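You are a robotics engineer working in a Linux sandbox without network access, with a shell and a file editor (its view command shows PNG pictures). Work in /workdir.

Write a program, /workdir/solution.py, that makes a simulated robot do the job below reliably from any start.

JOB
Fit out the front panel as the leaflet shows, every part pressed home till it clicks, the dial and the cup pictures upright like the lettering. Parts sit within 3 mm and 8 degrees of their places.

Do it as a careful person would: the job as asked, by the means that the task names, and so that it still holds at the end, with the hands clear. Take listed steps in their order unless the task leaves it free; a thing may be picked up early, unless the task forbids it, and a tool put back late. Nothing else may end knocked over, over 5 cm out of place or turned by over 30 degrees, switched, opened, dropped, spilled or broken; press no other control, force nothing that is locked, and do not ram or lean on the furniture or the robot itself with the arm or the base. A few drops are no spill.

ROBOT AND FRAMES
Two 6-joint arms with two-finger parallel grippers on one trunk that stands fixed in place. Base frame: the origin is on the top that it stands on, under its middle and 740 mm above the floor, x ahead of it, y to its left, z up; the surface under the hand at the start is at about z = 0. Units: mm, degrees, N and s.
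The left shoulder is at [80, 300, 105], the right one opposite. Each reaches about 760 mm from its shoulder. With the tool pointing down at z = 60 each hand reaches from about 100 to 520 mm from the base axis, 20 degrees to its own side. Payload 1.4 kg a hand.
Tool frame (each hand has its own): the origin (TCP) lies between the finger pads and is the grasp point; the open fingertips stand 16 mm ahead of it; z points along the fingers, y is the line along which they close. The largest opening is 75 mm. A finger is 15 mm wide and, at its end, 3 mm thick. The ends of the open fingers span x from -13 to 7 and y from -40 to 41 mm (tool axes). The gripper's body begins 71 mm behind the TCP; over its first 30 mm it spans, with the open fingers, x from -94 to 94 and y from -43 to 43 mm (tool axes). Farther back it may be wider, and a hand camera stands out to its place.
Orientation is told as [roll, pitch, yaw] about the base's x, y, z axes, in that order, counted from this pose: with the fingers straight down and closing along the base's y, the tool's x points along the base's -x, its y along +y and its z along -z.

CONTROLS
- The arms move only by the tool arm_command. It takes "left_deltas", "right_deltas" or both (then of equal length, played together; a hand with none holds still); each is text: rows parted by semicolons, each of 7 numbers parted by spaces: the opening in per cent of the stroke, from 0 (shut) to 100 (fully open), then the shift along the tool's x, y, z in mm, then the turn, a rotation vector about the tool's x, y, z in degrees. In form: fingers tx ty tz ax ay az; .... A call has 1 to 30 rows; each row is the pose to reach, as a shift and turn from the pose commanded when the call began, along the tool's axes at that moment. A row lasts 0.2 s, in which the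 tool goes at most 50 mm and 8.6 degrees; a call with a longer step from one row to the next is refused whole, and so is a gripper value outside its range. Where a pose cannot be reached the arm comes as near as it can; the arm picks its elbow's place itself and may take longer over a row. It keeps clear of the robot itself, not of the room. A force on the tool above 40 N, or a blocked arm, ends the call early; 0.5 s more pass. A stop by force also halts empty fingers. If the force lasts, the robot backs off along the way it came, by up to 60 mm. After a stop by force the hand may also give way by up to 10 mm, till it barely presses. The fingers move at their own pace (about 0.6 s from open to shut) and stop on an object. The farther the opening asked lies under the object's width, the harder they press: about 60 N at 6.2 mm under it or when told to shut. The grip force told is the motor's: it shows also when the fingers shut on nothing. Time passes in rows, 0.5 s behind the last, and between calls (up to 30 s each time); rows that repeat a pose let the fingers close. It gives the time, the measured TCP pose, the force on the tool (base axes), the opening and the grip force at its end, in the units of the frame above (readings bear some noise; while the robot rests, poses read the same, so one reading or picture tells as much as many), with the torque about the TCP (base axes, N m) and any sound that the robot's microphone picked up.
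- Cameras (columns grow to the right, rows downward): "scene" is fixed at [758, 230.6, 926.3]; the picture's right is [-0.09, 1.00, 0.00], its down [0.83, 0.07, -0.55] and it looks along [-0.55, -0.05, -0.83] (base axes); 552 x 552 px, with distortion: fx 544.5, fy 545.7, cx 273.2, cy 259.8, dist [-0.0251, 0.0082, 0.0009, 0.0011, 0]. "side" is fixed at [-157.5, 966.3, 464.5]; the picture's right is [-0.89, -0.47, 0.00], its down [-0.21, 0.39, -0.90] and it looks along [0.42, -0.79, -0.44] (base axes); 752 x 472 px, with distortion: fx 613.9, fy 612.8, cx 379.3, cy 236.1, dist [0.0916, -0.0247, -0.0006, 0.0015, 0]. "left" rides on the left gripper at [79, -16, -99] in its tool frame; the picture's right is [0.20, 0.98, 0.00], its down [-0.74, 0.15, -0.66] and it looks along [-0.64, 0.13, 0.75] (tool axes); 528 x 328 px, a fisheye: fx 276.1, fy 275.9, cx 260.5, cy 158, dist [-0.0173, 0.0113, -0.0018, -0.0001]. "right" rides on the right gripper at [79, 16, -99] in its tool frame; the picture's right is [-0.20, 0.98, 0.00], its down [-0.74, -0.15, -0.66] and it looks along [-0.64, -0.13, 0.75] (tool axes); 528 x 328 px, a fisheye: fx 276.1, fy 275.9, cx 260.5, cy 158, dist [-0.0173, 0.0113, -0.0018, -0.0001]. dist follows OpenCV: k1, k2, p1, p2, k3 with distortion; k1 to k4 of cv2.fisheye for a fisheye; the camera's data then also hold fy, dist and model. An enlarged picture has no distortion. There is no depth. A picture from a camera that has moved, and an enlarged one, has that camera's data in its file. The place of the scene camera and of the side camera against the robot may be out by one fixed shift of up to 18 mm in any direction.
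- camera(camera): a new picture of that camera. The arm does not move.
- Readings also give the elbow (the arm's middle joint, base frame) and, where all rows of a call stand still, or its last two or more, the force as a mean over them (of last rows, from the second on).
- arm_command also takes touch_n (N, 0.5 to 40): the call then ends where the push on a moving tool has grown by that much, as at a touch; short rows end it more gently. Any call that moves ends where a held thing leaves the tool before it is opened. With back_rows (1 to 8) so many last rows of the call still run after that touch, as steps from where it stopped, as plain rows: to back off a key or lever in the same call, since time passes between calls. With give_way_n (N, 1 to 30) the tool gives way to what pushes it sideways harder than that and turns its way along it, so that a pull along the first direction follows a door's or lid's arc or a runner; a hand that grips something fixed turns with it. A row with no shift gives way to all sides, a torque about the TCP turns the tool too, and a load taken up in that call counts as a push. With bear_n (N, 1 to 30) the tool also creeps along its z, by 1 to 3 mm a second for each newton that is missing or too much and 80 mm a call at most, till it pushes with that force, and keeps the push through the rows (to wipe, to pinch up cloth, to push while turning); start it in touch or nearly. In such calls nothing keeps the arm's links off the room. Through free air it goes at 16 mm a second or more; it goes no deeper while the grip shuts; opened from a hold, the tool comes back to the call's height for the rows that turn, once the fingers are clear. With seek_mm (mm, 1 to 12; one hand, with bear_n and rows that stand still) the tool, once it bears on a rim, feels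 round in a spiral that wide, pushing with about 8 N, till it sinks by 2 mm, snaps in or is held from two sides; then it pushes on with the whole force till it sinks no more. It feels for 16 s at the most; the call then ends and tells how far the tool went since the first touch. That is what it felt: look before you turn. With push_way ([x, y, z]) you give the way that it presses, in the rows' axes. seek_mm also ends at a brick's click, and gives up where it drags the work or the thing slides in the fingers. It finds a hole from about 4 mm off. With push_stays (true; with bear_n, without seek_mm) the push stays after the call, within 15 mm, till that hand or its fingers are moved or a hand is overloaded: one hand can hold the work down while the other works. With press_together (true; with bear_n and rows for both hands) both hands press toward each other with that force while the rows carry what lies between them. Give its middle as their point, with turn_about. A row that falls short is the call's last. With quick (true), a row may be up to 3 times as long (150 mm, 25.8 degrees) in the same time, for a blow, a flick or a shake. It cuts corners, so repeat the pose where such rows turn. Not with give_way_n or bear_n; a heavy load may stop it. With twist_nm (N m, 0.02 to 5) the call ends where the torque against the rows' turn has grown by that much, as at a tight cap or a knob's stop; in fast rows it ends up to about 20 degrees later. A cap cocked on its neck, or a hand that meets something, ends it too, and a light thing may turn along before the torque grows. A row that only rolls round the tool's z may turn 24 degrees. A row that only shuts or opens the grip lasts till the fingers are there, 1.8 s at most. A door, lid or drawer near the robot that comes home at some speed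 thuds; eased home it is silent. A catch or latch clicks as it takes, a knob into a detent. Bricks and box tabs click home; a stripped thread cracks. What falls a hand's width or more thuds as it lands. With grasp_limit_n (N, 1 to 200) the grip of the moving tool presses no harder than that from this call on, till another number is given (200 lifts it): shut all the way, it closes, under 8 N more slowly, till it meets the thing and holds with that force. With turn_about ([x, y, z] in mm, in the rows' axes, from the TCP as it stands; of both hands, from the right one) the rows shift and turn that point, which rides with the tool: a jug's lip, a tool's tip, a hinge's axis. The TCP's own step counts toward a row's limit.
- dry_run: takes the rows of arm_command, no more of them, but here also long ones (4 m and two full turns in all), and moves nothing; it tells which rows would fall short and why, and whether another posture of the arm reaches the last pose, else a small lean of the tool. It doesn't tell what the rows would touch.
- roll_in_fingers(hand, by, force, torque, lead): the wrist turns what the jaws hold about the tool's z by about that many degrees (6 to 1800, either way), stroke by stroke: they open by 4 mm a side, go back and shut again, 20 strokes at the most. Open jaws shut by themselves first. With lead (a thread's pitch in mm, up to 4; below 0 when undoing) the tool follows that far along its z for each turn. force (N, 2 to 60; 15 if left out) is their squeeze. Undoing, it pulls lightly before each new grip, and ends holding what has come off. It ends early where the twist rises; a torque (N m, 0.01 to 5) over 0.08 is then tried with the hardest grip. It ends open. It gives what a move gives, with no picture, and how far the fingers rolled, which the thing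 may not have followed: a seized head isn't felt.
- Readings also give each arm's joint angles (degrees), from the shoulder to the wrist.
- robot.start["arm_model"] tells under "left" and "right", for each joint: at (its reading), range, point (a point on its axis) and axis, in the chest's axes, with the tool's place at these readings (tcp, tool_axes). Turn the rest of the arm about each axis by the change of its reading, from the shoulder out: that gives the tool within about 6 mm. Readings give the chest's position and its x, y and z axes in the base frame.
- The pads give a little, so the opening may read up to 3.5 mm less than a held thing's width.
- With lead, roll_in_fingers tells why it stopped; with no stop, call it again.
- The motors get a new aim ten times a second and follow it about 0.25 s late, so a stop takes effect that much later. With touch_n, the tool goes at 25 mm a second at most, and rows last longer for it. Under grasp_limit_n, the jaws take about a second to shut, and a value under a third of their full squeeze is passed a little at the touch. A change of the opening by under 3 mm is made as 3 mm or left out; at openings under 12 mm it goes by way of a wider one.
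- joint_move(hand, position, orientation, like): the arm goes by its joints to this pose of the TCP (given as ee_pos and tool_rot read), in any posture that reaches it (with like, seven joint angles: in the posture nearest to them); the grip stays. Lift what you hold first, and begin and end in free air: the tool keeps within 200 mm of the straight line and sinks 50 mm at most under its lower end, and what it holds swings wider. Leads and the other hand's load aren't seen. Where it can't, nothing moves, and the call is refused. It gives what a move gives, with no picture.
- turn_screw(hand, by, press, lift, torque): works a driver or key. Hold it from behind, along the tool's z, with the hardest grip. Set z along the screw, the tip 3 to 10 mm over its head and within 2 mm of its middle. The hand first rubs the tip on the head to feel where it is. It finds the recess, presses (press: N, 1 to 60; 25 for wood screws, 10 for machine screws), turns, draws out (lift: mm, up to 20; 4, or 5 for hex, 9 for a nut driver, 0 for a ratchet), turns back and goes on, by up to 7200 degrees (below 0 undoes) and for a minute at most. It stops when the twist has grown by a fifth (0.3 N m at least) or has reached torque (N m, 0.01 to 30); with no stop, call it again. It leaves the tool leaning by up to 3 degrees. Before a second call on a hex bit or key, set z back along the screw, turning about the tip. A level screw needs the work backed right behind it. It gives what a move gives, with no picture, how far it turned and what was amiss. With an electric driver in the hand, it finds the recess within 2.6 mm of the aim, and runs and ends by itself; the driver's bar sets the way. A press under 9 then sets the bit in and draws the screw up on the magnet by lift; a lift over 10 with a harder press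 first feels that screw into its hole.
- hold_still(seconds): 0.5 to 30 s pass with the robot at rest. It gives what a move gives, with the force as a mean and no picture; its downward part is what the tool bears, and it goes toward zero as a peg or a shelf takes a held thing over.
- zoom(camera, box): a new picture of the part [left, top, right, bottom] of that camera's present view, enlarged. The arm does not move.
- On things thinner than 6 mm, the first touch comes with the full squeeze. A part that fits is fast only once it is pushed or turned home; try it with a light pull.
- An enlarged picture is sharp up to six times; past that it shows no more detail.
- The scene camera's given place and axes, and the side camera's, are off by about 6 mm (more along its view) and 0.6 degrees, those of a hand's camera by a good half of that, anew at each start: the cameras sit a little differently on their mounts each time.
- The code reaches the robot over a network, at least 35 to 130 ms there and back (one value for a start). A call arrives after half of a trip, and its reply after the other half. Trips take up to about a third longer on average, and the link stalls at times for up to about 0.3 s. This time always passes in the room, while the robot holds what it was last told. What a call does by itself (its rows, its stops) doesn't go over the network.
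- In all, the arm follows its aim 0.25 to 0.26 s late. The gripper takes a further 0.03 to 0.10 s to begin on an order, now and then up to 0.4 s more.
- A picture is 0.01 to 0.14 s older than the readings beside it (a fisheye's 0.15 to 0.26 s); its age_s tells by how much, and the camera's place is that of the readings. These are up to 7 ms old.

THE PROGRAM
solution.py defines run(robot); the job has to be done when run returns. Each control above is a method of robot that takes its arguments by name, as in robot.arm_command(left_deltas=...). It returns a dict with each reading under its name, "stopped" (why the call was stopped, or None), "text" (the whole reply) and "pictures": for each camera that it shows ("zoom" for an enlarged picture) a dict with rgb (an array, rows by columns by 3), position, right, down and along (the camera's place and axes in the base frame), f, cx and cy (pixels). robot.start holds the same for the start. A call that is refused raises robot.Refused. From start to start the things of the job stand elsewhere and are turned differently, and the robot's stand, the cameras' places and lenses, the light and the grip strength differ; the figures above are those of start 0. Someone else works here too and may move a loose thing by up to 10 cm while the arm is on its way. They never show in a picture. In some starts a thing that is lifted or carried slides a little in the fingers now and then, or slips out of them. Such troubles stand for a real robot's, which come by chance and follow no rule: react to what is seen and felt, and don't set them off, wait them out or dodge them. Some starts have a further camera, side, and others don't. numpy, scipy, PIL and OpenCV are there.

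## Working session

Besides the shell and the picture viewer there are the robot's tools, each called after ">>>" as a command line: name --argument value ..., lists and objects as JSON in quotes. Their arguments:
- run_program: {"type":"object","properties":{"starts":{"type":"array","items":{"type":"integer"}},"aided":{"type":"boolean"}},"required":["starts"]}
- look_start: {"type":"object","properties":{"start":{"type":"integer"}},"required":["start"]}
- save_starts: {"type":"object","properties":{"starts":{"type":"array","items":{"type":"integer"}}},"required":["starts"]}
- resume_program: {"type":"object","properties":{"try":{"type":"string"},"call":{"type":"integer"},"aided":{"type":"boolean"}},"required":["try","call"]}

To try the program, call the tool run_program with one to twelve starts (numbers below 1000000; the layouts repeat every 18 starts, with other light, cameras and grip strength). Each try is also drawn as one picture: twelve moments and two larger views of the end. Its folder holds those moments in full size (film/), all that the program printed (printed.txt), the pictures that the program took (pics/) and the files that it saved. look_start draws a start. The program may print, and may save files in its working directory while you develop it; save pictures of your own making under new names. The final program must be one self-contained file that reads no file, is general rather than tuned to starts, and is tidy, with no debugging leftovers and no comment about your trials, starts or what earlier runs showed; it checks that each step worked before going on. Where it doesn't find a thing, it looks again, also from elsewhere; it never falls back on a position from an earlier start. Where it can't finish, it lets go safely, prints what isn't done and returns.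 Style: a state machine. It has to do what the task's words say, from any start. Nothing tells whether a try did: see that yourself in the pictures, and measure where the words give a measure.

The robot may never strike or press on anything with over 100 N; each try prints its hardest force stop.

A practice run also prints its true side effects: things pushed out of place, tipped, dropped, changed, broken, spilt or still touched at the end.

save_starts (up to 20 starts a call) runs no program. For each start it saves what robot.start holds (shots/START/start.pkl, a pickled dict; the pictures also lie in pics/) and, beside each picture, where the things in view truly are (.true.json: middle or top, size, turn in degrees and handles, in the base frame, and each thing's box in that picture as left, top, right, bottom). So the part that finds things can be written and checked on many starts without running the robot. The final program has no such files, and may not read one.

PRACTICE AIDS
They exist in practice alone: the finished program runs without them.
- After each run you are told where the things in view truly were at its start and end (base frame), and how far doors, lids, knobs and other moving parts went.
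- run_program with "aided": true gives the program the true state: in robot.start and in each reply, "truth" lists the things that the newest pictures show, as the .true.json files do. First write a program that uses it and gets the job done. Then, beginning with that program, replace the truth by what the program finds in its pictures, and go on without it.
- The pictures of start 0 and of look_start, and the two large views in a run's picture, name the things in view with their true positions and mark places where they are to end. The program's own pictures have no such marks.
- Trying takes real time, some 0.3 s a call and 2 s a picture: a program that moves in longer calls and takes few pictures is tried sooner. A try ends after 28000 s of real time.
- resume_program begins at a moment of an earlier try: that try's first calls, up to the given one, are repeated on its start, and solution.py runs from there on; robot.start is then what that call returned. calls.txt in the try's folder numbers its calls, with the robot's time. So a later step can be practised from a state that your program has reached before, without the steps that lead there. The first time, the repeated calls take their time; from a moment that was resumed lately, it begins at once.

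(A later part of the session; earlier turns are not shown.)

```bash
cd /workdir; cat src/m_bench.py src/j_plan.py
```

```text
# --------------------------------------------------------------------------- what is known of the bench
class Bench:
    """Both arms, and all that their cameras have found."""
    RINGS = [((-12, 88, 99), (105, 70, 35, 0, -35, -70)), ((-10, 78, 92), (-62, -32, -2, 28, 58, 88))]

    def __init__(self, robot):
        self.arms, self.parts = [Arm(robot, hand) for hand in ("left", "right")], parts_in_order()
        self.stand = stand_shape([arm.kin.base for arm in self.arms])
        self.calibration = self.leaflet = self.ground = None
        self.shots, self.spots, self.looks, self.taken = [], [], [], []

    def seat(self, part):
        return self.calibration.panel() @ part.seat

    def clicks(self):
        return sum(arm.clicks for arm in self.arms)

    def place_of(self, part):
        return self.seat(part) if part.home else part.pose

    def fixtures(self):
        things = [(self.stand, np.eye(4))] + ([(PANEL, self.calibration.panel())] if self.calibration else [])
        return things + ([] if self.leaflet is None else [(LEAFLET, self.leaflet)])

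    def known_parts(self, but=None):
        return [(part.shape, self.place_of(part)) for part in self.parts if part is not but and self.place_of(part) is not None]

    def screens(self, shot, but=None):
        back = inv(shot.pose)
        return [(shape, back @ T, 1.5) for shape, T in self.known_parts(but)]

    def terrain(self, arm, but=None):
        """All that this arm has to keep clear of, with the other arm parked."""
        terrain = Terrain(self.ground and self.ground.heights)
        for shape, T in [(PANEL, self.calibration.panel())] + self.known_parts(but):
            terrain.add(shape, T)
        for x in SHAFT_X:
            terrain.stack(apply(self.calibration.panel(), circle(22, 0, x)), PANEL_TOP + 21)
        if self.leaflet is not None:
            for depth in range(0, 140, 3):
                terrain.stack(apply(self.leaflet, rect(430, 196 - depth, 0, 0, 96 + depth / 2)), 2 * depth + 6)
        unfound = {cue for part in self.parts if part.pose is None for cue in part.cues}
        for spot in self.spots:
            if spot.strength > (0.3 if spot.cue in unfound - {"dark", "white"} else 0.65 if spot.cue == "dark" else 9):
                terrain.stack(circle(26, 0, *spot.point[:2]), 31)
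        for other in self.arms:
            if other is not arm:
                hand, joints, _ = other.kin.chain(self.parked(other))
                terrain.stack(np.vstack([circle(190, 0, *joints[0, :2]), circle(170, 0, *joints[2, :2]), circle(220, 0, *hand[:2, 3])]), 500)
        return terrain

    def free_spots(self, but):
        """Points of bare mat for putting a part down: at three distances from each arm, and where both reach."""
        taken = self.terrain(None, but).heights[::Overhead.CELL, ::Overhead.CELL] > 0
        room = cv2.distanceTransform((self.ground.mat & ~taken).astype(np.uint8), cv2.DIST_L2, 5) * Overhead.CELL
        reach = [Overhead.distance(arm.kin.base) for arm in self.arms]
        cost = shortfall(room, 85, 22) + 1e3 * (room < 38) + Overhead.distance(self.calibration.place) / 150 + shortfall(Overhead.distance((0, 0)), 200, 30)
        cost += 1e3 * (np.indices(room.shape)[0] * Overhead.CELL + Terrain.CORNER[0] < 20)
        for point in self.taken:
            cost += 1e3 * (Overhead.distance(point) < 50)
        wishes = [((r - radius) / 25) ** 2 for r in reach for radius in (230, 310, 390)] + [shortfall(far, np.maximum(*reach), 30) for far in (340, 420)]
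        spots = []
        for wish in wishes:
            i, j = np.unravel_index((cost + wish).argmin(), cost.shape)
            if cost[i, j] < 1e3 and all(np.linalg.norm(Overhead.place(i, j) - spot[:2]) > 25 for spot in spots):
                spots.append(np.append(Overhead.place(i, j), 0.0))
        return spots

    @staticmethod
    def parked(arm):
        return tucked(100 * arm.side)

    def travel(self, arm, goal, but=None, load=None):
        """Moves an arm to these angles, clear of everything, once the other arm is out of the way."""
        for mover, q in ((other, self.parked(other)) for other in self.arms if other is not arm):
            if np.abs(mover.q - q).max() > 8:
                self._travel(mover, q, None, None)
        self._travel(arm, goal, but, load)

    def _travel(self, arm, goal, but, load):
        path = None if np.isnan(goal).any() else route(arm, self.terrain(arm, but), goal, load)
        if path is None:
            raise NoWay("no free way")
        arm.anchor()
        arm.follow(path)

    def view(self, point, facing=None, used=(), arms=None):
        """Brings a camera to where it sees a point well; returns that arm."""
        views = [(*viewpoint(arm, self.terrain(arm), point, facing, used), arm) for arm in arms or self.arms]
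        cost, T, arm = min(views, key=lambda v: v[0])
        if cost > 5000:
            raise NoWay("no place to look from")
        arm.opening = OPEN
        self.travel(arm, arm.angles_for(T))
        return arm

    def sweep(self, offset):
        """Takes pictures all round each arm, from close above its base."""
        self.shots, self.looks, self.taken = [], [], []
        for arm in self.arms:
            arm.opening = OPEN
            if self.ground:
                self.travel(arm, self.parked(arm))
            for posture, azimuths in self.RINGS:
                for azimuth in azimuths:
                    arm.follow([np.array([(azimuth + offset) * arm.side, *posture, 0.0, 0.0])])
                    self.shots.append(arm.zoom((100, 0, 428, 328)))
            arm.follow([self.parked(arm)])

    def find_panel(self):
        """Finds the panel in the sweep's pictures, and learns from them what it can about the arms."""
        x, y, yaw = guess_panel(self.shots, [(self.stand, np.eye(4))])[1:]

        def showing(guess):
            def share(shot):
                T = inv(shot.pose) @ guess.panel()
                return np.sum(250 / np.linalg.norm(apply(T, Matches(shot, PANEL, T, 3, 6.0, [shot.hand()]).pts), axis=1))
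            return [shot for shot in sorted(self.shots, key=share, reverse=True) if share(shot) > 30]
        guesses = [Calibration(self.arms, x, y, yaw + flip, self.calibration) for flip in (0, 180)]
        self.calibration = max(guesses, key=lambda guess: sum(guess.fit(shot).merit for shot in showing(guess)[:5]))
        return sum(self.see_panel(shot) for shot in showing(self.calibration)) >= 2

    def calibrate(self, arm):
        """Looks at the near stretch of the panel from several sides."""
        points = sorted(apply(self.calibration.panel(), [(x, 0, 0) for x in (-140, -70, 0, 70, 140)]), key=lambda p: np.linalg.norm(p - arm.kin.base))
        ways = []
        for point in (points[0], points[0], points[2], points[1]):
            self.view(point, used=[point + way for way in ways], arms=[arm])
            shot = arm.look(point, 220)
            ways.append(shot.pose[:3, 3] - point)
            self.see_panel(shot)

    def see_panel(self, shot):
        return self.calibration.update(shot, self.calibration.fit(shot, self.screens(shot)))

    def map_ground(self):
        self.leaflet = None
        self.leaflet = guess_leaflet(self.shots, self.fixtures(), self.calibration.panel())
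        hidden = self.fixtures() + self.known_parts()
        self.ground = Ground(self.shots, hidden, [arm.kin.base for arm in self.arms])
        self.spots = find_spots(self.shots, hidden, self.ground, self.calibration.place)

    def sight(self, shot, part, point, reach):
        """The best sighting of a part near a point: on the bench or, once it has been handled, on the panel."""
        panel, screens = self.calibration.panel(), [shot.hand(), *self.screens(shot, part)]
        beyond = (np.abs(apply(inv(panel), point))[:2] - (220, 55)).max()
        found = []
        if beyond > -reach:
            found.append(search(shot, part, np.append(point[:2], 14), reach, screens + [(PANEL, inv(shot.pose) @ panel, 1)]))
        if beyond < reach and part.handled:
            found.append(search(shot, part, np.append(point[:2], PANEL_TOP + 12), reach, screens, PANEL_TOP))
        return max((s for s in found if s), key=lambda s: (s.good, s.evidence), default=None)

    def sight_again(self, shot, part):
        """The pose of a part that should lie about where it was last seen; None if it doesn't.

        The flatter the view, the more the earlier sighting has to tell how far off the part is.
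        """
        back, point, eye = inv(shot.pose), part.pose[:3, 3], shot.pose[:3, 3]
        screens = [shot.hand(), (PANEL, back @ self.calibration.panel(), 0.5), *self.screens(shot, part)]
        window = Window(shot, apply(back, point), part.shape.radius + 16, part.shape.radius / 15, screens)
        start = pose((back @ part.pose)[:3, :3], unit(window.slide(part.shape, back @ part.pose)[1]) * np.linalg.norm(point - eye))
        steep = unit(eye - point)[2] > 0.55
        sighting = Sighting(shot, part, start, near(start, (4, 4, 3, 4, 4, 10) if steep else (2, 2, 2, 1, 1, 3), back[:3, :3]), screens)
        if not steep:
            return sighting.pose if sighting.fair and apart(sighting.pose, part.pose)[0] < 7 else None
        if sighting.good and apply(part.pose, part.shape.verts)[:, 2].min() < 15 and point[2] < PANEL_TOP:
            sighting = best_lying([sighting], screens)
        if sighting.quality < part.least + 0.12:
            sighting = max(sighting, self.sight(shot, part, point, 25) or sighting, key=lambda s: s.evidence)
        same = sighting.sure or part.turned_by(sighting.pose, part.pose) < 20
        return sighting.pose if sighting.good and same else None

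    def sight_seated(self, shot, part, seat):
        """The best sighting of a part that stands in its seat, or has begun to."""
        back = inv(shot.pose)
        screens = [shot.hand(), (PANEL, back @ seat @ inv(part.seat), 0.3), *self.screens(shot, part)]
        home, best = part.seated(part.pose, seat), None
        for start in [raised(home, z) for z in np.arange(0, part.entry, 3.0)] + [part.pose]:
            sighting = Sighting(shot, part, back @ start, near(back @ start, (0.5, 0.5, 3, 3, 3, 6), back[:3, :3]), screens)
            best = sighting if best is None or sighting.evidence > best.evidence else best
            if best.quality > 0.7:
                break
        return best

    def bare(self, shot, point, screens):
        """Whether a picture shows only mat around a point."""
        pts = apply(inv(shot.pose), np.vstack([circle(dia, 0, *point[:2]) for dia in (14, 28, 42, 56)]))
        pts = pts[shot.shows(pts, [shot.hand(3), *((shape, T, 3) for shape, T, _ in screens)])]
        return len(pts) < 10 or np.mean(likeness(colour_features(shot.sample(shot.pixels(pts))), "mat") < 0.15) < 0.12

    def make_sure(self, sighting):
        """The pose of a part whose picture wasn't seen, after looks from other sides; None if it isn't that part."""
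        part, seen = sighting.part, [sighting]
        eyes = [sighting.shot.pose[:3, 3]]
        for _ in range(3):
            point, face = seen[-1].pose[:3, 3], seen[-1].pose[:3, 2]
            side = unit((face if abs(face[2]) < 0.7 else point - np.mean(eyes, 0)) * (1, 1, 0))
            if any(unit(eye - point) @ side > 0.45 for eye in eyes):
                side = unit((point - np.mean(eyes, 0)) * (1, 1, 0))
            shot = self.view(point, unit(side + 0.5 * EZ), eyes).look(point, 130)
            eyes.append(shot.pose[:3, 3])
            sighting = self.sight(shot, part, point, 15)
            if sighting and sighting.sure:
                return sighting.pose
            if sighting and sighting.good:
                seen.append(sighting)
            elif len(eyes) - len(seen) > 1:
                return None
        best = max(seen, key=lambda s: s.quality).pose
        return min((best, best @ turn(180, 0, 0)), key=lambda T: max(unit(eye - T[:3, 3]) @ T[:3, 2] for eye in eyes))

    def look_around(self, part, point):
        """The pose of a part that lies at a point or within a hand's width of it; None if it isn't seen there."""
        eyes = []
        for _ in range(3):
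            arm = self.view(point, used=eyes)
            shot = arm.look(point, 140)
            eyes.append(shot.pose[:3, 3])
            sighting = self.sight(shot, part, point, 30)
            if not (sighting and sighting.good):
                sighting = self.sight(arm.look(point, 400), part, point, 115)
                if not sighting or sighting.quality < part.least / 2:
                    continue
                there = sighting.pose[:3, 3]
                sighting = self.sight(self.view(there).look(there, 140), part, there, 30)
            found = sighting and sighting.good and (sighting.pose if sighting.sure else self.make_sure(sighting))
            if isinstance(found, np.ndarray):
                return found
        return None

    def visit_spots(self, part, most):
        """The pose of a part, from looks at so many of the spots that may be it; None if it is at none of them."""
        tried, doubtful = [T[:3, 3] for _, T in self.known_parts(part)], []
        for spot in (spot for spot in self.spots if spot.cue in part.cues):
            if most == 0 or any(math.hypot(*(spot.point - point)[:2]) < 27 for point in tried):
                continue
            tried.append(spot.point)
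            most -= 1
            shot = next((shot for point, shot in self.looks if math.hypot(*(spot.point - point)[:2]) < 25), None)
            try:
                shot = shot or self.view(spot.point).look(spot.point, 170)
            except NoWay:
                continue
            self.looks.append((spot.point, shot))
            sighting = self.sight(shot, part, spot.point, 20 + part.shape.radius)
            if sighting and sighting.quality > part.least / 2 and (sighting.shown < 0.8 or not sighting.good) and sighting.agreement > 0.6:
                there = sighting.pose[:3, 3]
                if np.linalg.norm(there - spot.point) > 25 or sighting.shown < 0.8:
                    sighting = self.sight(self.view(there).look(there, 140), part, there, 25)
            if sighting and sighting.good:
                doubtful.append(sighting)
                found = sighting.pose if sighting.sure else self.make_sure(doubtful.pop()) if sighting.quality > 0.48 else None
                if found is not None:
                    return found
        return next((T for T in map(self.make_sure, sorted(doubtful, key=lambda s: -s.quality)[:3]) if T is not None), None)
# --------------------------------------------------------------------------- planning
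LIFT = 35.0
PICK_SPARE, SEAT_SPARE = 14.0, 6.0
REGRIP_COST = 14.0


def shortfall(value, enough, scale):
    return (np.maximum(0.0, enough - value) / scale) ** 2


def tilt_of(T):
    return np.degrees(np.arccos(np.clip(-T[..., 2, 2], -1, 1)))


def joint_room(arm, T):
    q = arm.real.ik(T)
    return q, arm.kin.slack(q - arm.errors[:6])


def strain(arm, terrain, T, widths, spare, rise=0.0, lift=LIFT):
    """The cost of having the hand at each pose, or rise mm over it, with the lift above it; and how far it could sink from there."""
    shape = T.shape[:-2]
    T, widths = T.reshape(-1, 4, 4), np.broadcast_to(widths, shape).ravel()
    cost, gap = np.full(len(T), np.inf), np.zeros(len(T))
    k = np.nonzero((T[:, 2, 2] < -0.45) & (np.abs(T[:, 2, 1]) < 0.55))[0]
    (q, room), (above, room_above) = joint_room(arm, T[k]), joint_room(arm, raised(T[k], lift))
    room = np.minimum(room, room_above + 1)
    k, q, above, room = (x[room > 3] for x in (k, q, above, room))
    if len(k):
        wide = np.minimum(OPEN, widths[k] + spare)
        tips, walls, body = hand_gaps(arm, terrain, q, widths[k], wide)
        own = np.minimum(body_gap(arm, q, wide), body_gap(arm, above, wide))
        fair = (shortfall(room, 14, 4) + shortfall(body + rise, 16, 5) + 4 * (walls + rise < 0) + shortfall(tips + rise, 3, 2)
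                + shortfall(own, 22, 4) + (tilt_of(T[k]) / 25) ** 2 + (T[k, 2, 1] / 0.17) ** 2)
        cost[k], gap[k] = np.where((tips + rise > 0.3) & (body + rise > 2) & (own > 0), fair, np.inf), np.minimum(tips, body - 3)
    return cost.reshape(shape), gap.reshape(shape)


class Planner:
    """Chooses grips, and where a part is put down between two grips, so that it ends on its seat at the least cost.

    KNACKS are ways to take a part in a tight place, each with its cost: the hand rolled, held higher, or opened less.
    """
    KNACKS = sorted(((roll / 8) ** 2 + rise ** 2 / 2 + (PICK_SPARE - spare) * 0.8, roll, rise, spare)
                    for roll in (0, -15, 15, -30, 30) for rise in (0, 2, 4) for spare in (PICK_SPARE, 7))

    def __init__(self, part, seat, terrains, spots):
        self.part, self.seat, self.terrains, self.spots = part, seat, terrains, spots
        self.onward = {arm: self.seat_costs(arm, part.grips, part.widths)[0].min(0) for arm in terrains}
        self.stops = self.stop_values = None

    def seat_costs(self, arm, grips, widths):
        """By the part's spin and by grip: the cost of seating it, and the height over the seat at which it is let go."""
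        T = (self.seat @ self.part.turns)[:, None] @ grips
        cost, gap = strain(arm, self.terrains[arm], T, widths, SEAT_SPARE, self.part.loose, self.part.entry + 22)
        grazing = shortfall((T @ arm.mount)[..., 2, 3] - self.seat[2, 3], 85, 35)
        return cost + grazing + 2.0 * (gap < 1) + 0.5 * (tilt_of(T) / 25) ** 2, np.clip(1.5 - gap, 0, self.part.loose)

    def pick_costs(self, arm, poses):
        """By pose, spin and grip: the cost of taking the part up."""
        T = (poses[:, None] @ self.part.turns)[:, :, None] @ self.part.grips
        return strain(arm, self.terrains[arm], T, self.part.widths, PICK_SPARE)[0]

    def put_costs(self, arm, grips, widths):
        """By stop, spin and grip: the cost of putting the part down, and the hand's pose. It may be let go a little tilted."""
        rests = (self.stops[:, None] @ self.part.turns)[:, :, None]
        T = rests @ grips
        pitch = np.degrees(np.arctan2(T[..., 2, 0], -T[..., 2, 2]))
        eased = np.round(np.sign(pitch) * np.clip(np.abs(pitch) - 34, 0, self.part.drop_tilt) / 5) * 5
        for a in np.unique(eased[eased != 0]):
            T[eased == a] = T[eased == a] @ shift(2, 0, 14) @ turn(0, a, 0) @ shift(-2, 0, -14)
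            T[eased == a, 2, 3] += self.part.shape.radius * 0.01 * abs(a)
        return strain(arm, self.terrains[arm], T, widths, PICK_SPARE)[0] + 0.3 * np.abs(eased), T

    def allow_regrips(self):
        """Adds the ways that lead by the free spots of the bench; tells whether these are new."""
        if self.stops is not None or not len(self.spots):
            return False
        part = self.part
        self.stops = np.array([part.resting(up, yaw, spot) for spot in self.spots for up in part.rests
                               for yaw in range(0, 360, 360 if len(part.pinches) * len(part.spins) > 12 and abs(up[2]) > 0.99 and not part.pictured else 30)])
        picks = {arm: self.pick_costs(arm, self.stops).min(1) for arm in self.terrains}
        puts = {arm: self.put_costs(arm, part.grips, part.widths)[0].min(1) for arm in self.terrains}
        for _ in range(4):
            self.stop_values = REGRIP_COST + np.min([(picks[arm] + self.onward[arm]).min(1) for arm in self.terrains], 0)
            for arm in self.terrains:
                self.onward[arm] = np.minimum(self.onward[arm], (puts[arm] + self.stop_values[:, None]).min(0))
        return True

    def pick(self, T, shunned=(), hand=None):
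        """The arm, the hand's pose and its opening for taking the part up from pose T; None if there is no way.

        Poses like the shunned ones cost more, and those like the given pose of the hand less.
        """
        best = self._pick(T, self.KNACKS[:1], shunned, hand)
        if best[0] > 10:
            best = self._pick(T, self.KNACKS, shunned, hand)
        if best[0] > REGRIP_COST + 6 and self.allow_regrips():
            best = self._pick(T, self.KNACKS, shunned, hand)
        return best[1]

    def _pick(self, T, knacks, shunned, hand):
        def like(hands, other):
            return np.einsum("...ij,ij", hands[..., :3, :3], other[:3, :3]) > 2.93
        best, plain = (np.inf, None), (T @ self.part.turns)[:, None] @ self.part.grips
        for extra, roll, rise, spare in knacks:
            if extra >= best[0]:
                break
            hands, widths = raised(plain @ turn(0, 0, roll), rise), self.part.widths + abs(roll) / 6
            for arm, terrain in self.terrains.items():
                cost = strain(arm, terrain, hands, widths, spare)[0] + self.onward[arm] + extra
                cost += sum(12 * like(hands, failed) for other, failed in shunned if other is arm) - (0 if hand is None else 3 * like(hands, hand))
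                s, g = np.unravel_index(cost.argmin(), cost.shape)
                best = min(best, (cost[s, g], (arm, hands[s, g], min(OPEN, widths[g] + spare))), key=lambda x: x[0])
        return best

    def carry(self, arm, grip, width, may_seat=True):
        """For a part that is held: ("seat", the hand's pose, the height of letting go), ("stop", the hand's pose, 0) or None."""
        cost, release = (x[:, 0] for x in self.seat_costs(arm, grip[None], width))
        cost, s = cost + (0 if may_seat else np.inf), cost.argmin()
        if cost[s] > REGRIP_COST + 8:
            self.allow_regrips()
        if self.stops is not None:
            put, hands = self.put_costs(arm, grip[None], width)
            total = put[..., 0] + np.minimum(self.stop_values, 500)[:, None] + np.linalg.norm(self.stops[:, :3, 3] - arm.tool()[:3, 3], axis=1)[:, None] / 300
            k = np.unravel_index(total.argmin(), total.shape)
            if total[k] < cost[s]:
                return "stop", hands[k][0], 0.0
        return ("seat", self.seat @ self.part.turns[s] @ grip, float(release[s])) if np.isfinite(cost[s]) else None


PRESS_POSES = np.array([pose(rot((0, 0, yaw)) @ TOOL_DOWN @ rot((lean, tilt, 0))) @ shift(*-FINGERTIP)
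                        for yaw in range(0, 360, 10) for tilt in range(-36, 37, 6) for lean in (-15, 0, 15)])


def pressing_pose(arm, terrain, point):
    """The cost and the pose of the best way to press on a point with the shut fingers."""
    T = shift(*point) @ PRESS_POSES
    cost = strain(arm, terrain, T, 0.0, 2.0)[0] + (tilt_of(T) / 12) ** 2 + np.linalg.norm(T[:, :3, :3] - arm.tool()[:3, :3], axis=(1, 2)) / 2
    return float(cost.min()), T[cost.argmin()]


VIEW_POSES = np.array([pose(rot((0, 0, yaw)) @ TOOL_DOWN @ rot((0, tilt, 0))) @ shift(-5, 0, -back)
                       for yaw in range(0, 360, 15) for tilt in range(-45, 31, 15) for back in (65, 100, 150, 220)])


def viewpoint(arm, terrain, point, facing=None, used=()):
    """The cost and the pose of the best view of a point, toward a face of it if given, and away from the eyes already used."""
    T = shift(*point) @ VIEW_POSES
    q, room = joint_room(arm, T)
    T, q, room = T[room > 4], q[room > 4], room[room > 4]
    if not len(T):
        return np.inf, None
    tips, _, body = hand_gaps(arm, terrain, q, OPEN, OPEN)
    clear = np.minimum.reduce([tips, body, body_gap(arm, q, OPEN)])
    sight = (T @ arm.mount)[:, :3, 3] - point
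    far = np.linalg.norm(sight, axis=1)
    way = sight / far[:, None]
    line = point + way[:, None] * np.arange(30, 150, 8.0)[:, None]
    cost = (shortfall(room, 10, 4) + shortfall(clear, 40, 8) + ((far - 180) / 50) ** 2 + np.abs(q - arm.q).max(1) / 90
            + 20 * (line[..., 2] < terrain.height(line, 5)).any(1) + 1e4 * (clear < 15))
    cost += shortfall(way[:, 2], 0.85, 0.12) if facing is None else shortfall(way @ facing, 0.75, 0.1) + shortfall(way[:, 2], 0.6, 0.1)
    for eye in used:
        cost += shortfall(np.linalg.norm(way - unit(eye - point), axis=1), 0.6, 0.15)
    return float(cost.min()), T[cost.argmin()]


def tucked(azimuth, roll=0.0):
    return np.array([azimuth, -14.0, 92.0, 92.0, 0.0, roll])


def route(arm, terrain, goal, load=None):
    """Angles to pass on the way to the goal angles, well clear of everything; None if there is no such way.
    load: the middle, in the tool's frame, of a part that is held."""
    def lifted(q, dz):
        up = arm.angles_for(raised(arm.tool(q), dz))
        return [up] if dz and arm.kin.slack(up) > 1 else []

    def cost(way):
        corners = [arm.q] + way + [goal]
        q = np.vstack([np.linspace(a, b, 2 + int((np.abs(b - a) / [2, 2, 2, 4, 4, 6]).max())) for a, b in zip(corners, corners[1:])]) + bent
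        T, wide = arm.real.fk(q), max(arm.width, arm.opening)
        _, walls, body = hand_gaps(arm, terrain, q, arm.width, wide)
        gaps = [walls, body, body_gap(arm, q, wide), terrain.ball_gap(apply_each(T, (0, 0, 5)), 10) + 5]
        gap = np.min(gaps + ([] if load is None else [terrain.ball_gap(apply_each(T, load), 20)]), 0)
        travel = np.concatenate([[0], np.cumsum(np.linalg.norm(np.diff(T[:, :3, 3], axis=0), axis=1))])

        def wanted(clearance, enough):
            return np.minimum(enough, np.minimum(clearance[0] + 0.3 * travel, clearance[-1] + 0.3 * (travel[-1] - travel)))
        if (gap < np.minimum(wanted(gap, 22) - 12, 6)).any():
            return np.inf
        return len(q) / 10 + travel[-1] / 150 + shortfall(gap, wanted(gap, 22), 3).max() + shortfall(T[:, 2, 3], wanted(T[:, 2, 3], 80), 12).max()
    middle = (arm.q + goal) / 2
    bent = arm.true_angles(middle) - middle
    ways = [lifted(arm.q, a) + lifted(goal, b) for a, b in ((0, 0), (30, 0), (0, 30), (30, 30), (60, 30), (30, 60), (70, 70))]
    ways += [lifted(arm.q, a) + via + lifted(goal, a) for a in (0, 35) for via in (
        [tucked(middle[0], middle[5])], [tucked(arm.q[0], arm.q[5]), tucked(goal[0], goal[5])], [tucked(arm.q[0], goal[5]), tucked(goal[0], goal[5])],
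        [tucked(arm.q[0], arm.q[5]), tucked(goal[0], arm.q[5]), tucked(goal[0], goal[5])])]
    best, chance = min(((cost(way), way) for way in ways), key=lambda x: x[0]), np.random.default_rng(0)
    for k in range(400):
        if best[0] < 25 + k / 4:
            break
        vias = [arm.q + (goal - arm.q) * share * chance.uniform(0.5, 1.3, 6) + chance.normal([0, -12, 0, 0, 0, 0], [20, 10, 18, 18, 15, 15])
                for share in ((0.5,), (0.15, 0.85))[k % 2]]
        if all(arm.kin.slack(via) > 3 for via in vias):
            way = lifted(arm.q, chance.choice([0, 25])) + vias + lifted(goal, chance.choice([0, 25]))
            best = min(best, (cost(way), way), key=lambda x: x[0])
    return best[1] + [goal] if np.isfinite(best[0]) else None
```

```bash
cd /workdir; cat src/g_arm.py src/i_terrain.py
```

```text
# --------------------------------------------------------------------------- moving an arm
OPEN = 75.0
FINGERTIP = np.array([1.5, 0.0, 16.0])


class Blocked(Exception):
    """A move was stopped."""


class NoWay(Blocked):
    """A move wasn't begun, as there is no way to make it."""


class Arm:
    """An arm with its hand and camera. Poses are true ones, angles q are in terms of the motors' readings.

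    errors: the joints' offsets, their sag in degrees per N m, and how far the TCP lay from its reading at the start.
    kin is the arm as its motors tell it, real as it is. load is the weight in N that the hand carries at point.
    barred: the angles at which, and on the way to which, it has been stopped. way_back: the last aims before a stop.
    """
    SAG = np.array([0.0, 0.05, 0.16, 0.55, 0.85, 1.7])
    STIFFNESS = np.array([72.0, 74.0, 74.0, 14.0, 14.0, 12.0])
    FRICTION = np.array([0.42, 0.35, 0.35, 0.66, 0.66, 0.62])
    FRICTION_PER_LOAD = np.array([0.0, 0.075, 0.085, 0.0, 0.0, 0.0])
    FRICTION_MIDDLE = np.array([0.0, -0.05, -0.22, -0.06, 0.0, 0.0])
    SUBSETS = [np.array([k >> j & 1 for j in range(6)], bool) for k in range(1, 64)]

    def __init__(self, robot, hand):
        self.robot, self.hand, self.side = robot, hand, 1 if hand == "left" else -1
        self.kin = Kinematics(robot.start["arm_model"][hand], np.array(robot.start["chest position"], float))
        self.opening, self.gain, self.clicks, self.anchored = OPEN, None, 0, False
        self.load, self.point, self.bias, self.barred, self.way_back = 0.0, FINGERTIP, np.zeros(6), [], []
        self.take(robot.start)
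        self.first, self.aim = self.q, self.kin.fk(self.q)
        self.learn(np.concatenate([np.zeros(6), self.SAG, np.zeros(3)]))
        self.fisheye = View(robot.start["pictures"][hand])
        self.mount = pose((inv(self.aim) @ self.fisheye.T)[:3, :3], (79.2, -16.3 * self.side, -99.8))

    def take(self, reply):
        self.reply = reply
        self.q = self.kin.ik(pose(from_rpy(reply[self.hand + "_tool_rot"]), reply[self.hand + "_ee_pos"]))
        joints = self.kin.from_reading(reply[self.hand + "_joint angles"])
        if not np.abs(self.q - joints).max() < 1.0:
            self.q = joints
        self.width = float(reply[self.hand + "_grip_width"])
        self.listen(reply)

    def listen(self, reply):
        self.clicks += sum("snap" in line or "click" in line for line in reply["text"].splitlines() if "heard" in line)
        return reply

    def true_angles(self, q, errors=None):
        errors = self.errors if errors is None else errors
        return q + errors[:6] + errors[6:12] * self.kin.loads(q)

    def built_with(self, errors):
        real = copy.copy(self.kin)
        real.base = real.base + errors[12:] + (real.fk(self.first) - real.fk(self.true_angles(self.first, errors)))[:3, 3]
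        return real

    def learn(self, errors):
        self.errors, self.real = errors, self.built_with(errors)

    def tool(self, q=None, errors=None):
        return (self.real if errors is None else self.built_with(errors)).fk(self.true_angles(self.q if q is None else q, errors))

    def angles_for(self, T):
        q = wanted = self.real.ik(T)
        for _ in range(0 if np.isnan(q).any() else 2):
            q = q + wanted - self.true_angles(q)
        return q

    def lead(self, q, way, force=np.zeros(3)):
        """The aim that brings the soft joints to q when they move this way, and lets the hand exert a force."""
        aim = q + self.bias + self.FRICTION_MIDDLE
        if force.any() or self.load:
            pushing, bearing = self.kin.torques(self.true_angles(q), self.point, np.array([force, self.load * EZ]))
            aim += np.degrees((pushing + bearing) / self.STIFFNESS) + pushing * self.errors[6:12]
            way = np.clip(way + pushing, -1, 1)
        aim += (self.FRICTION + self.FRICTION_PER_LOAD * np.abs(self.kin.loads(q))) * way
        aim[2] = max(aim[2], 4.0)
        return self.kin.fk(np.clip(aim, self.kin.low + 0.2, self.kin.high - 0.2))

    def command(self, aims, **options):
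        """Plays these aims of the tool, with further rows between them where a step is too long. Raises Blocked at a stop."""
        rows = [self.aim]
        for aim in aims:
            mm, degrees = apart(rows[-1], aim)
            n, start = int(max(mm / 48, degrees / 8.3)) + 1, rows[-1]
            rows += [blend(start, aim, (k + 1) / n) for k in range(n)]
        for batch in np.array_split(np.array(rows[1:]), math.ceil((len(rows) - 1) / 30)):
            text = "; ".join(" ".join(f"{v:.3f}" for v in (self.opening / OPEN * 100, *step_between(self.aim, aim))) for aim in batch)
            self.take(self.robot.arm_command(**{self.hand + "_deltas": text}, **options))
            self.aim = batch[-1]
            trouble = self.reply["stopped"] or ("out of reach" if "out of reach" in self.reply["text"] else None)
            if trouble:
                self.aim, self.anchored = self.kin.fk(self.q), False
                passed = np.argmin([sum(apart(row, self.aim)) for row in rows])
                self.way_back = [] if self.reply["stopped"] else rows[:max(1, passed)][:-3:-1]
                self.barred += [self.q, self.kin.ik(rows[-1])]
                raise Blocked(trouble)

    def follow(self, path, step=40.0):
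        """Goes through these angles in rows of at most step mm."""
        aims, q = [], self.q
        for goal in path:
            way = np.sign(goal - q) * (np.abs(goal - q) > 0.1)
            aims += [self.lead(x, way) for x in np.linspace(q, goal, 2 + int(np.abs(goal - q).max() * 20 / step))[1:]]
            q = goal
        rows = [self.aim]
        for aim, following in zip(aims, aims[1:]):
            mm, degrees = apart(rows[-1], following)
            if mm > step or degrees > 8.2 * min(1.0, step / 25):
                rows.append(aim)
        self.command(rows[1:] + [aims[-1], aims[-1], self.lead(q, 0)])

    def line(self, T, step=15.0):
        start = self.tool()
        mm, degrees = apart(start, T)
        n = int(max(mm / 25, degrees / 10)) + 1
        path = np.array([self.angles_for(blend(start, T, (k + 1) / n)) for k in range(n)])
        if np.isnan(path).any():
            raise NoWay("out of reach")
        self.follow(path, step)

    def settle(self, T, point, tolerance, tries=5, weights=(1.0, 1.0, 0.7, 0.6, 0.6, 0.8)):
        """Brings a point of the tool to where it lies at pose T, with as few joints as will do, since each slips unevenly."""
        for _ in range(tries):
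            here = self.tool() @ shift(*point)
            miss = offset_from(T @ shift(*point), here) * weights
            if np.linalg.norm(miss) < tolerance:
                break
            J = self.kin.jacobian(self.true_angles(self.q), point) * np.array(weights)[:, None]
            best = (np.inf, None)
            for moved in self.SUBSETS:
                dq = np.zeros(6)
                dq[moved] = np.linalg.solve(J[:, moved].T @ J[:, moved] + 0.01 * np.eye(moved.sum()), J[:, moved].T @ miss)
                best = min(best, (np.sum((J @ dq - miss) ** 2) + np.sum((0.13 * J[:, moved]) ** 2), dq), key=lambda x: x[0])
            if best[0] > np.sum(miss ** 2) * 1.6:
                break
            way, goal = np.sign(best[1]), self.q + best[1]
            self.command([self.lead(self.q + best[1] * s, way * (0.6 + 0.4 * s)) for s in (0.0, 0.3, 0.6, 0.85, 1.0, 1.0)] + [self.lead(goal, 0)])
            self.bias = np.clip(self.bias + 0.5 * (goal - self.q), -1.0, 1.0)
        return offset_from(T @ shift(*point), self.tool() @ shift(*point))

    def press(self, q, newtons, since=0.0):
        """Builds up a push straight down, toward angles that the hand has nearly reached."""
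        start = self.q if since == 0 else q
        way = np.sign(q - start) * (np.abs(q - start) > 0.1)
        self.command([self.lead(start + (q - start) * s, way, -EZ * (since + (newtons - since) * s)) for s in (0.25, 0.5, 0.75, 1, 1, 1)])

    def rub(self, q, newtons):
        """Pushes down, and more and more sideways in a direction that goes round, so that a chamfer slips off a rim."""
        ways = [share * rot((0, 0, 40 * k)) @ EX - EZ for k, share in enumerate([*np.linspace(0.2, 1, 27), 0, 0, 0])]
        self.command([self.lead(q, 0, newtons * way) for way in ways])

    def relax(self, since):
        """Ends a push, with the hand where it is."""
        q = self.q - self.kin.torques(self.true_angles(self.q), self.point, -EZ) * since * self.errors[6:12]
        self.command([self.lead(q, 0, -EZ * since * s) for s in (0.6, 0.3, 0, 0)])

    def back_out(self):
        """After a stop: goes back a little the way it came, and up, as far as these moves succeed."""
        if self.way_back:
            with contextlib.suppress(Blocked):
                self.command(self.way_back)
        with contextlib.suppress(Blocked):
            self.command([raised(self.aim, dz) for dz in (15, 30, 30)])
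        self.anchor()

    def anchor(self):
        """In free air: makes the aim, which a stop leaves uncertain, known again."""
        self.bias = np.zeros(6)
        if not self.anchored:
            aim = self.lead(self.q, 0)
            self.take(self.robot.joint_move(hand=self.hand, position=aim[:3, 3].tolist(), orientation=to_rpy(aim[:3, :3]),
                                            like=self.kin.to_reading(self.q).tolist()))
            self.aim, self.anchored = aim, not self.reply["stopped"]

    def grip(self, opening, **options):
        self.opening = min(OPEN, opening)
        self.command([self.aim] * 3, **options)

    def zoom(self, box):
        shot = Shot(self.listen(self.robot.zoom(camera=self.hand, box=[int(round(v)) for v in box]))["pictures"]["zoom"], self)
        self.gain = shot.gain
        return shot

    def look(self, point, size):
        """An enlarged picture of a field about size mm wide around a point."""
        at = apply(inv(self.tool() @ self.mount), point)
        half = min(max(size / 2 * self.fisheye.f[0] / np.linalg.norm(at), 35), self.fisheye.h / 2)
        u, v = np.clip(self.fisheye.pixels(at), half, [self.fisheye.w - half, self.fisheye.h - half])
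        return self.zoom((u - half, v - half, u + half, v + half))

    def find_fingers(self):
        """Refines where the camera sits on the hand, from a picture of the open fingers."""
        shot, fingers, given = self.zoom((130, 68, 390, 328)), finger_shape(self.width), self.mount

        def prior(T):
            return offset_from(inv(T), given) / np.array([4, 4, 4, 0.35, 0.35, 0.35])
        starts = [np.zeros(3), *(5 * np.eye(3)), *(-5 * np.eye(3))]
        fit = max((Fit([shot], fingers, inv(shift(*s) @ given), prior, (30, 20, 12, 8, 5, 3), 1.5) for s in starts), key=lambda f: f.support)
        if fit.support > 0.5:
            self.mount = inv(fit.T)
        return fit.support > 0.5


class Calibration:
    """A Kalman filter for the panel's place and both arms' joint offsets and sag, fed by sightings of the panel."""
    SCATTER = np.random.default_rng(1).normal(size=(30, 6)) * np.linspace(0, 1.4, 30)[np.r_[0, 29:0:-1], None] ** 0.5

    def __init__(self, arms, x, y, yaw, earlier=None):
        self.arms, self.place = arms, np.array([x, y, yaw], float)
        self.cov = np.diag(np.array(([0.6, 0.7, 0.9, 2.8, 2.0, 2.8, 0.01, 0.05, 0.07, 0.3, 0.4, 1.0, 2, 2, 2]) * 2 + [15, 15, 4]) ** 2)
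        if earlier:
            self.cov[:30, :30] = earlier.cov[:30, :30]

    def panel(self, place=None):
        x, y, yaw = self.place if place is None else place
        return pose(rot((0, 0, yaw)), (x, y, PANEL_TOP))

    def loosen(self, mm):
        self.cov[-3:, -3:] += np.diag([mm, mm, mm / 4]) ** 2

    def _compare(self, shot, T, change):
        """With the state changed so: how the panel should lie from its pose T in the picture, the slope of that, and its noise."""
        arm = shot.arm
        index = np.r_[15 * self.arms.index(arm) + np.arange(15), 30:33]

        def miss(x):
            return step_between(T, inv(arm.tool(shot.q, x[:15]) @ arm.mount) @ self.panel(x[15:]))
        x, H, lever = np.concatenate([arm.errors, self.place]) + change[index], np.zeros((6, 33)), np.eye(6)
        here = miss(x)
        H[:, index] = np.array([(miss(x + 0.01 * e) - here) / 0.01 for e in np.eye(18)]).T
        lever[:3, 3:] = np.cross(inv(arm.mount @ T)[:3, 3], np.eye(3)).T * math.radians(1)
        return here, H, lever @ np.diag([1.0, 1.0, 1.0, 0.35, 0.35, 0.35]) ** 2 @ lever.T

    def fit(self, shot, screens=()):
        """The best fit of the panel to a picture, begun from poses as widely scattered as its place is in doubt."""
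        expected = inv(shot.pose) @ self.panel()
        _, H, noise = self._compare(shot, expected, np.zeros(33))
        root = np.linalg.cholesky(H @ self.cov @ H.T + noise)
        whiten, best = np.linalg.inv(root) / 4, None
        for k, scatter in enumerate(self.SCATTER):
            fit = Fit([shot], PANEL, nudged(expected, root @ scatter), lambda T: whiten @ step_between(expected, T),
                      (24, 14, 8, 5, 3) if k % 2 else (14, 8, 5, 3), 3.0, [shot.hand(), *screens])
            best = fit if best is None or fit.merit > best.merit else best
            if best.support > 0.88 and best.count > 80:
                break
        return best

    def update(self, shot, fit):
        """Takes in a sighting, unless it is poor or too far from what is known."""
        if fit.support < 0.7 or fit.count < 40:
            return False
        change = np.zeros(33)
        for _ in range(3):
            miss, H, noise = self._compare(shot, fit.T, change)
            innovation, spread = H @ change - miss, H @ self.cov @ H.T + noise + fit.cov
            gain = self.cov @ H.T @ np.linalg.inv(spread)
            change = gain @ innovation
        self.surprise = float(innovation @ np.linalg.solve(spread, innovation))
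        if self.surprise > 45:
            return False
        for k, arm in enumerate(self.arms):
            arm.learn(arm.errors + change[15 * k:15 * k + 15])
        self.place, self.cov = self.place + change[30:], self.cov - gain @ H @ self.cov
        return True
# --------------------------------------------------------------------------- what stands on the bench
class Terrain:
    """The height of everything on the bench, on a grid of millimetres."""
    CORNER, SIZE = np.array([-300, -800]), (1200, 1600)

    def __init__(self, heights=None):
        self.heights = np.zeros(self.SIZE, np.float32) if heights is None else heights.copy()
        self._widened, self._rolled = {}, {}

    def stack(self, pts, height):
        """Raises the ground under the hull of these points to that height."""
        hull = cv2.convexHull((np.asarray(pts)[:, 1::-1] - self.CORNER[::-1]).astype(np.float32))[:, 0]
        low = np.clip(hull.min(0).astype(int) - 1, 0, self.SIZE[::-1])
        patch = self.heights[low[1]:max(0, int(hull[:, 1].max()) + 2), low[0]:max(0, int(hull[:, 0].max()) + 2)]
        if patch.size:
            mask = cv2.fillConvexPoly(np.zeros(patch.shape, np.uint8), np.round((hull - low) * 16).astype(np.int32), 1, shift=4)
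            np.maximum(patch, np.float32(height), out=patch, where=mask > 0)

    def add(self, shape, T):
        for solid in shape.solids:
            pts = apply(T, solid.verts)
            self.stack(pts, pts[:, 2].max() + (3 if solid.tone == TONE_NAMES.index("chrome") else 0))

    def _lookup(self, grid, cell, pts):
        i, j = (np.clip(((pts[..., k] - self.CORNER[k] + 0.5) / cell).astype(np.int32), 0, grid.shape[k] - 1) for k in (0, 1))
        return grid[i, j]

    def height(self, pts, margin=0):
        """The greatest height within margin mm of each point."""
        if margin not in self._widened:
            self._widened[margin] = cv2.dilate(self.heights, cv2.getStructuringElement(cv2.MORPH_ELLIPSE, (2 * margin + 1,) * 2))
        return self._lookup(self._widened[margin], 1, np.asarray(pts, float))

    def ball_gap(self, pts, radius):
        """How far balls around these points could sink."""
        if radius not in self._rolled:
            coarse = cv2.dilate(self.heights, np.ones((4, 4), np.uint8), anchor=(0, 0))[::4, ::4]
            span = np.arange(-(radius // 4), radius // 4 + 1) * 4.0
            under = radius ** 2 - span[:, None] ** 2 - span ** 2
            self._rolled[radius] = ndimage.grey_dilation(coarse, footprint=under >= 0, structure=np.sqrt(np.maximum(under, 0)))
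        return pts[..., 2] - self._lookup(self._rolled[radius], 4, pts)


FINGER_EDGE = np.array([(7, 16), (1.5, 16), (-4, 16), (-9.5, 10.6), (-15, 5.3), (-23, -4.5), (-32, -15), (-41, -26), (-51, -38), (-61, -50),
                        (8, 8), (8.5, 0), (8.5, -12), (9, -30), (9, -50)])


def on_hand(T, x, y, z):
    """For a stack of the tool's poses: the points that have these coordinates in it."""
    return T[:, None, :3, 3] + sum(np.asarray(v, float)[..., None] * T[:, None, :3, k] for k, v in enumerate((x, y, z)))


def on_links(joints, axes):
    """Middles of balls that cover the wrist's motor, the wrist and the forearm."""
    forearm = joints[:, 2:3] + (joints[:, 3:4] - joints[:, 2:3]) * np.array([1.0, 0.8, 0.55, 0.3])[:, None]
    return np.concatenate([joints[:, 4:5] - 66 * axes[:, 4:5], joints[:, 4:5], forearm], 1)


def hand_gaps(arm, terrain, q, shut, wide):
    """For a stack of true angles, with the fingers anywhere from shut to wide apart: how far the hand could sink
    till the fingers touch, till they come within 5 mm of a wall, and till the rest of the hand or the arm touches."""
    T, joints, axes = arm.real.chain(q)
    shut, wide = (np.broadcast_to(w, len(T))[:, None] / 2 for w in (shut, wide))
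    x, z = FINGER_EDGE.T
    inner, outer = np.interp(z, [-50, -12, 16], [2.7, 0.7, 0]), np.interp(z, [-50, -12, 16], [22, 6.3, 2.3])
    fingers = on_hand(T, np.tile(x, 4), np.hstack([shut + inner, wide + outer, -shut - inner, -wide - outer]), np.tile(z, 4))
    rails = on_hand(T, [-81, -55, -28, -1] * 3, (wide + 18) * np.repeat([1, -1, 0], 4), [-72])
    rest = np.hstack([terrain.ball_gap(np.hstack([rails, on_hand(T, [-85, 45], [0, -12 * arm.side], [-109])]), 10),
                      terrain.ball_gap(on_hand(T, [87], [-18 * arm.side], [-109]), 20), terrain.ball_gap(on_links(joints, axes), 40)])
    return (fingers[..., 2] - terrain.height(fingers, 1)).min(1), (fingers[..., 2] - terrain.height(fingers, 5)).min(1), rest.min(1)


def from_segment(pts, a, b):
    share = ((pts - a) * (b - a)).sum(-1, keepdims=True) / ((b - a) ** 2).sum(-1, keepdims=True)
    return np.linalg.norm(pts - a - np.clip(share, 0, 1) * (b - a), axis=-1)


def from_block(*excess):
    """The distance to a box or cylinder, from how far the points lie beyond each of its faces."""
    return np.sqrt(sum(np.maximum(e, 0) ** 2 for e in excess)) + np.minimum(functools.reduce(np.maximum, excess), 0)


def body_gap(arm, q, wide):
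    """For a stack of true angles: the room between the arm and the robot's mast, foot and upper arm, or where it was stopped."""
    gap, wide = np.full(len(q), 99.0), np.broadcast_to(wide, len(q))[:, None] / 2
    for stop in arm.barred:
        gap = np.fmin(gap, 5 * np.abs(q - arm.true_angles(stop)).max(1) - 20)
    for kin, angles in ((arm.real, q), (arm.kin, q - arm.errors[:6])):
        T, joints, axes = kin.chain(angles)
        k = (np.hypot(*(T[:, :2, 3] - kin.base[:2]).T) < 290) | (np.hypot(*T[:, :2, 3].T) < 260) | (q[:, 0] * arm.side < -70)
        T, joints, axes = T[k], joints[k], axes[k]
        pts = np.hstack([on_hand(T, [-83, -40, 3, 1, -10, -45, -3], side * (wide[k] + [24, 19, 19, 1, 4, 10, 10]), [-65, -74, -74, 11, -12, -42, -42])
                         for side in (1, -1)] + [on_hand(T, [89, 53, -79], np.array([-18, -4, 0]) * arm.side, [-113, -106, -90]), on_links(joints, axes)])
        radius, z, foot = np.hypot(pts[..., 0], pts[..., 1]), pts[..., 2], np.abs(pts - kin.base)
        room = np.minimum.reduce([from_segment(pts, np.array([11.0, 0, 50]), np.array([-165.0, 0, 550])) - 29,
                                  from_block(radius - 60, z - 53), from_block(radius - 38, z - 103),
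                                  from_block(foot[..., 0] - 44, foot[..., 1] - 108, z - 64), np.linalg.norm(pts - joints[:, 1:2], axis=2) - 53])
        room[:, :19] = np.minimum(room[:, :19], from_segment(pts[:, :19], joints[:, 1:2], joints[:, 2:3]) - 44)
        gap[k] = np.minimum(gap[k], (room - ([9, 3, 3, 1, 4, 7, 7] * 2 + [7, 3, 14, 30, 35, 40, 45, 45, 45])).min(1))
    return gap
```

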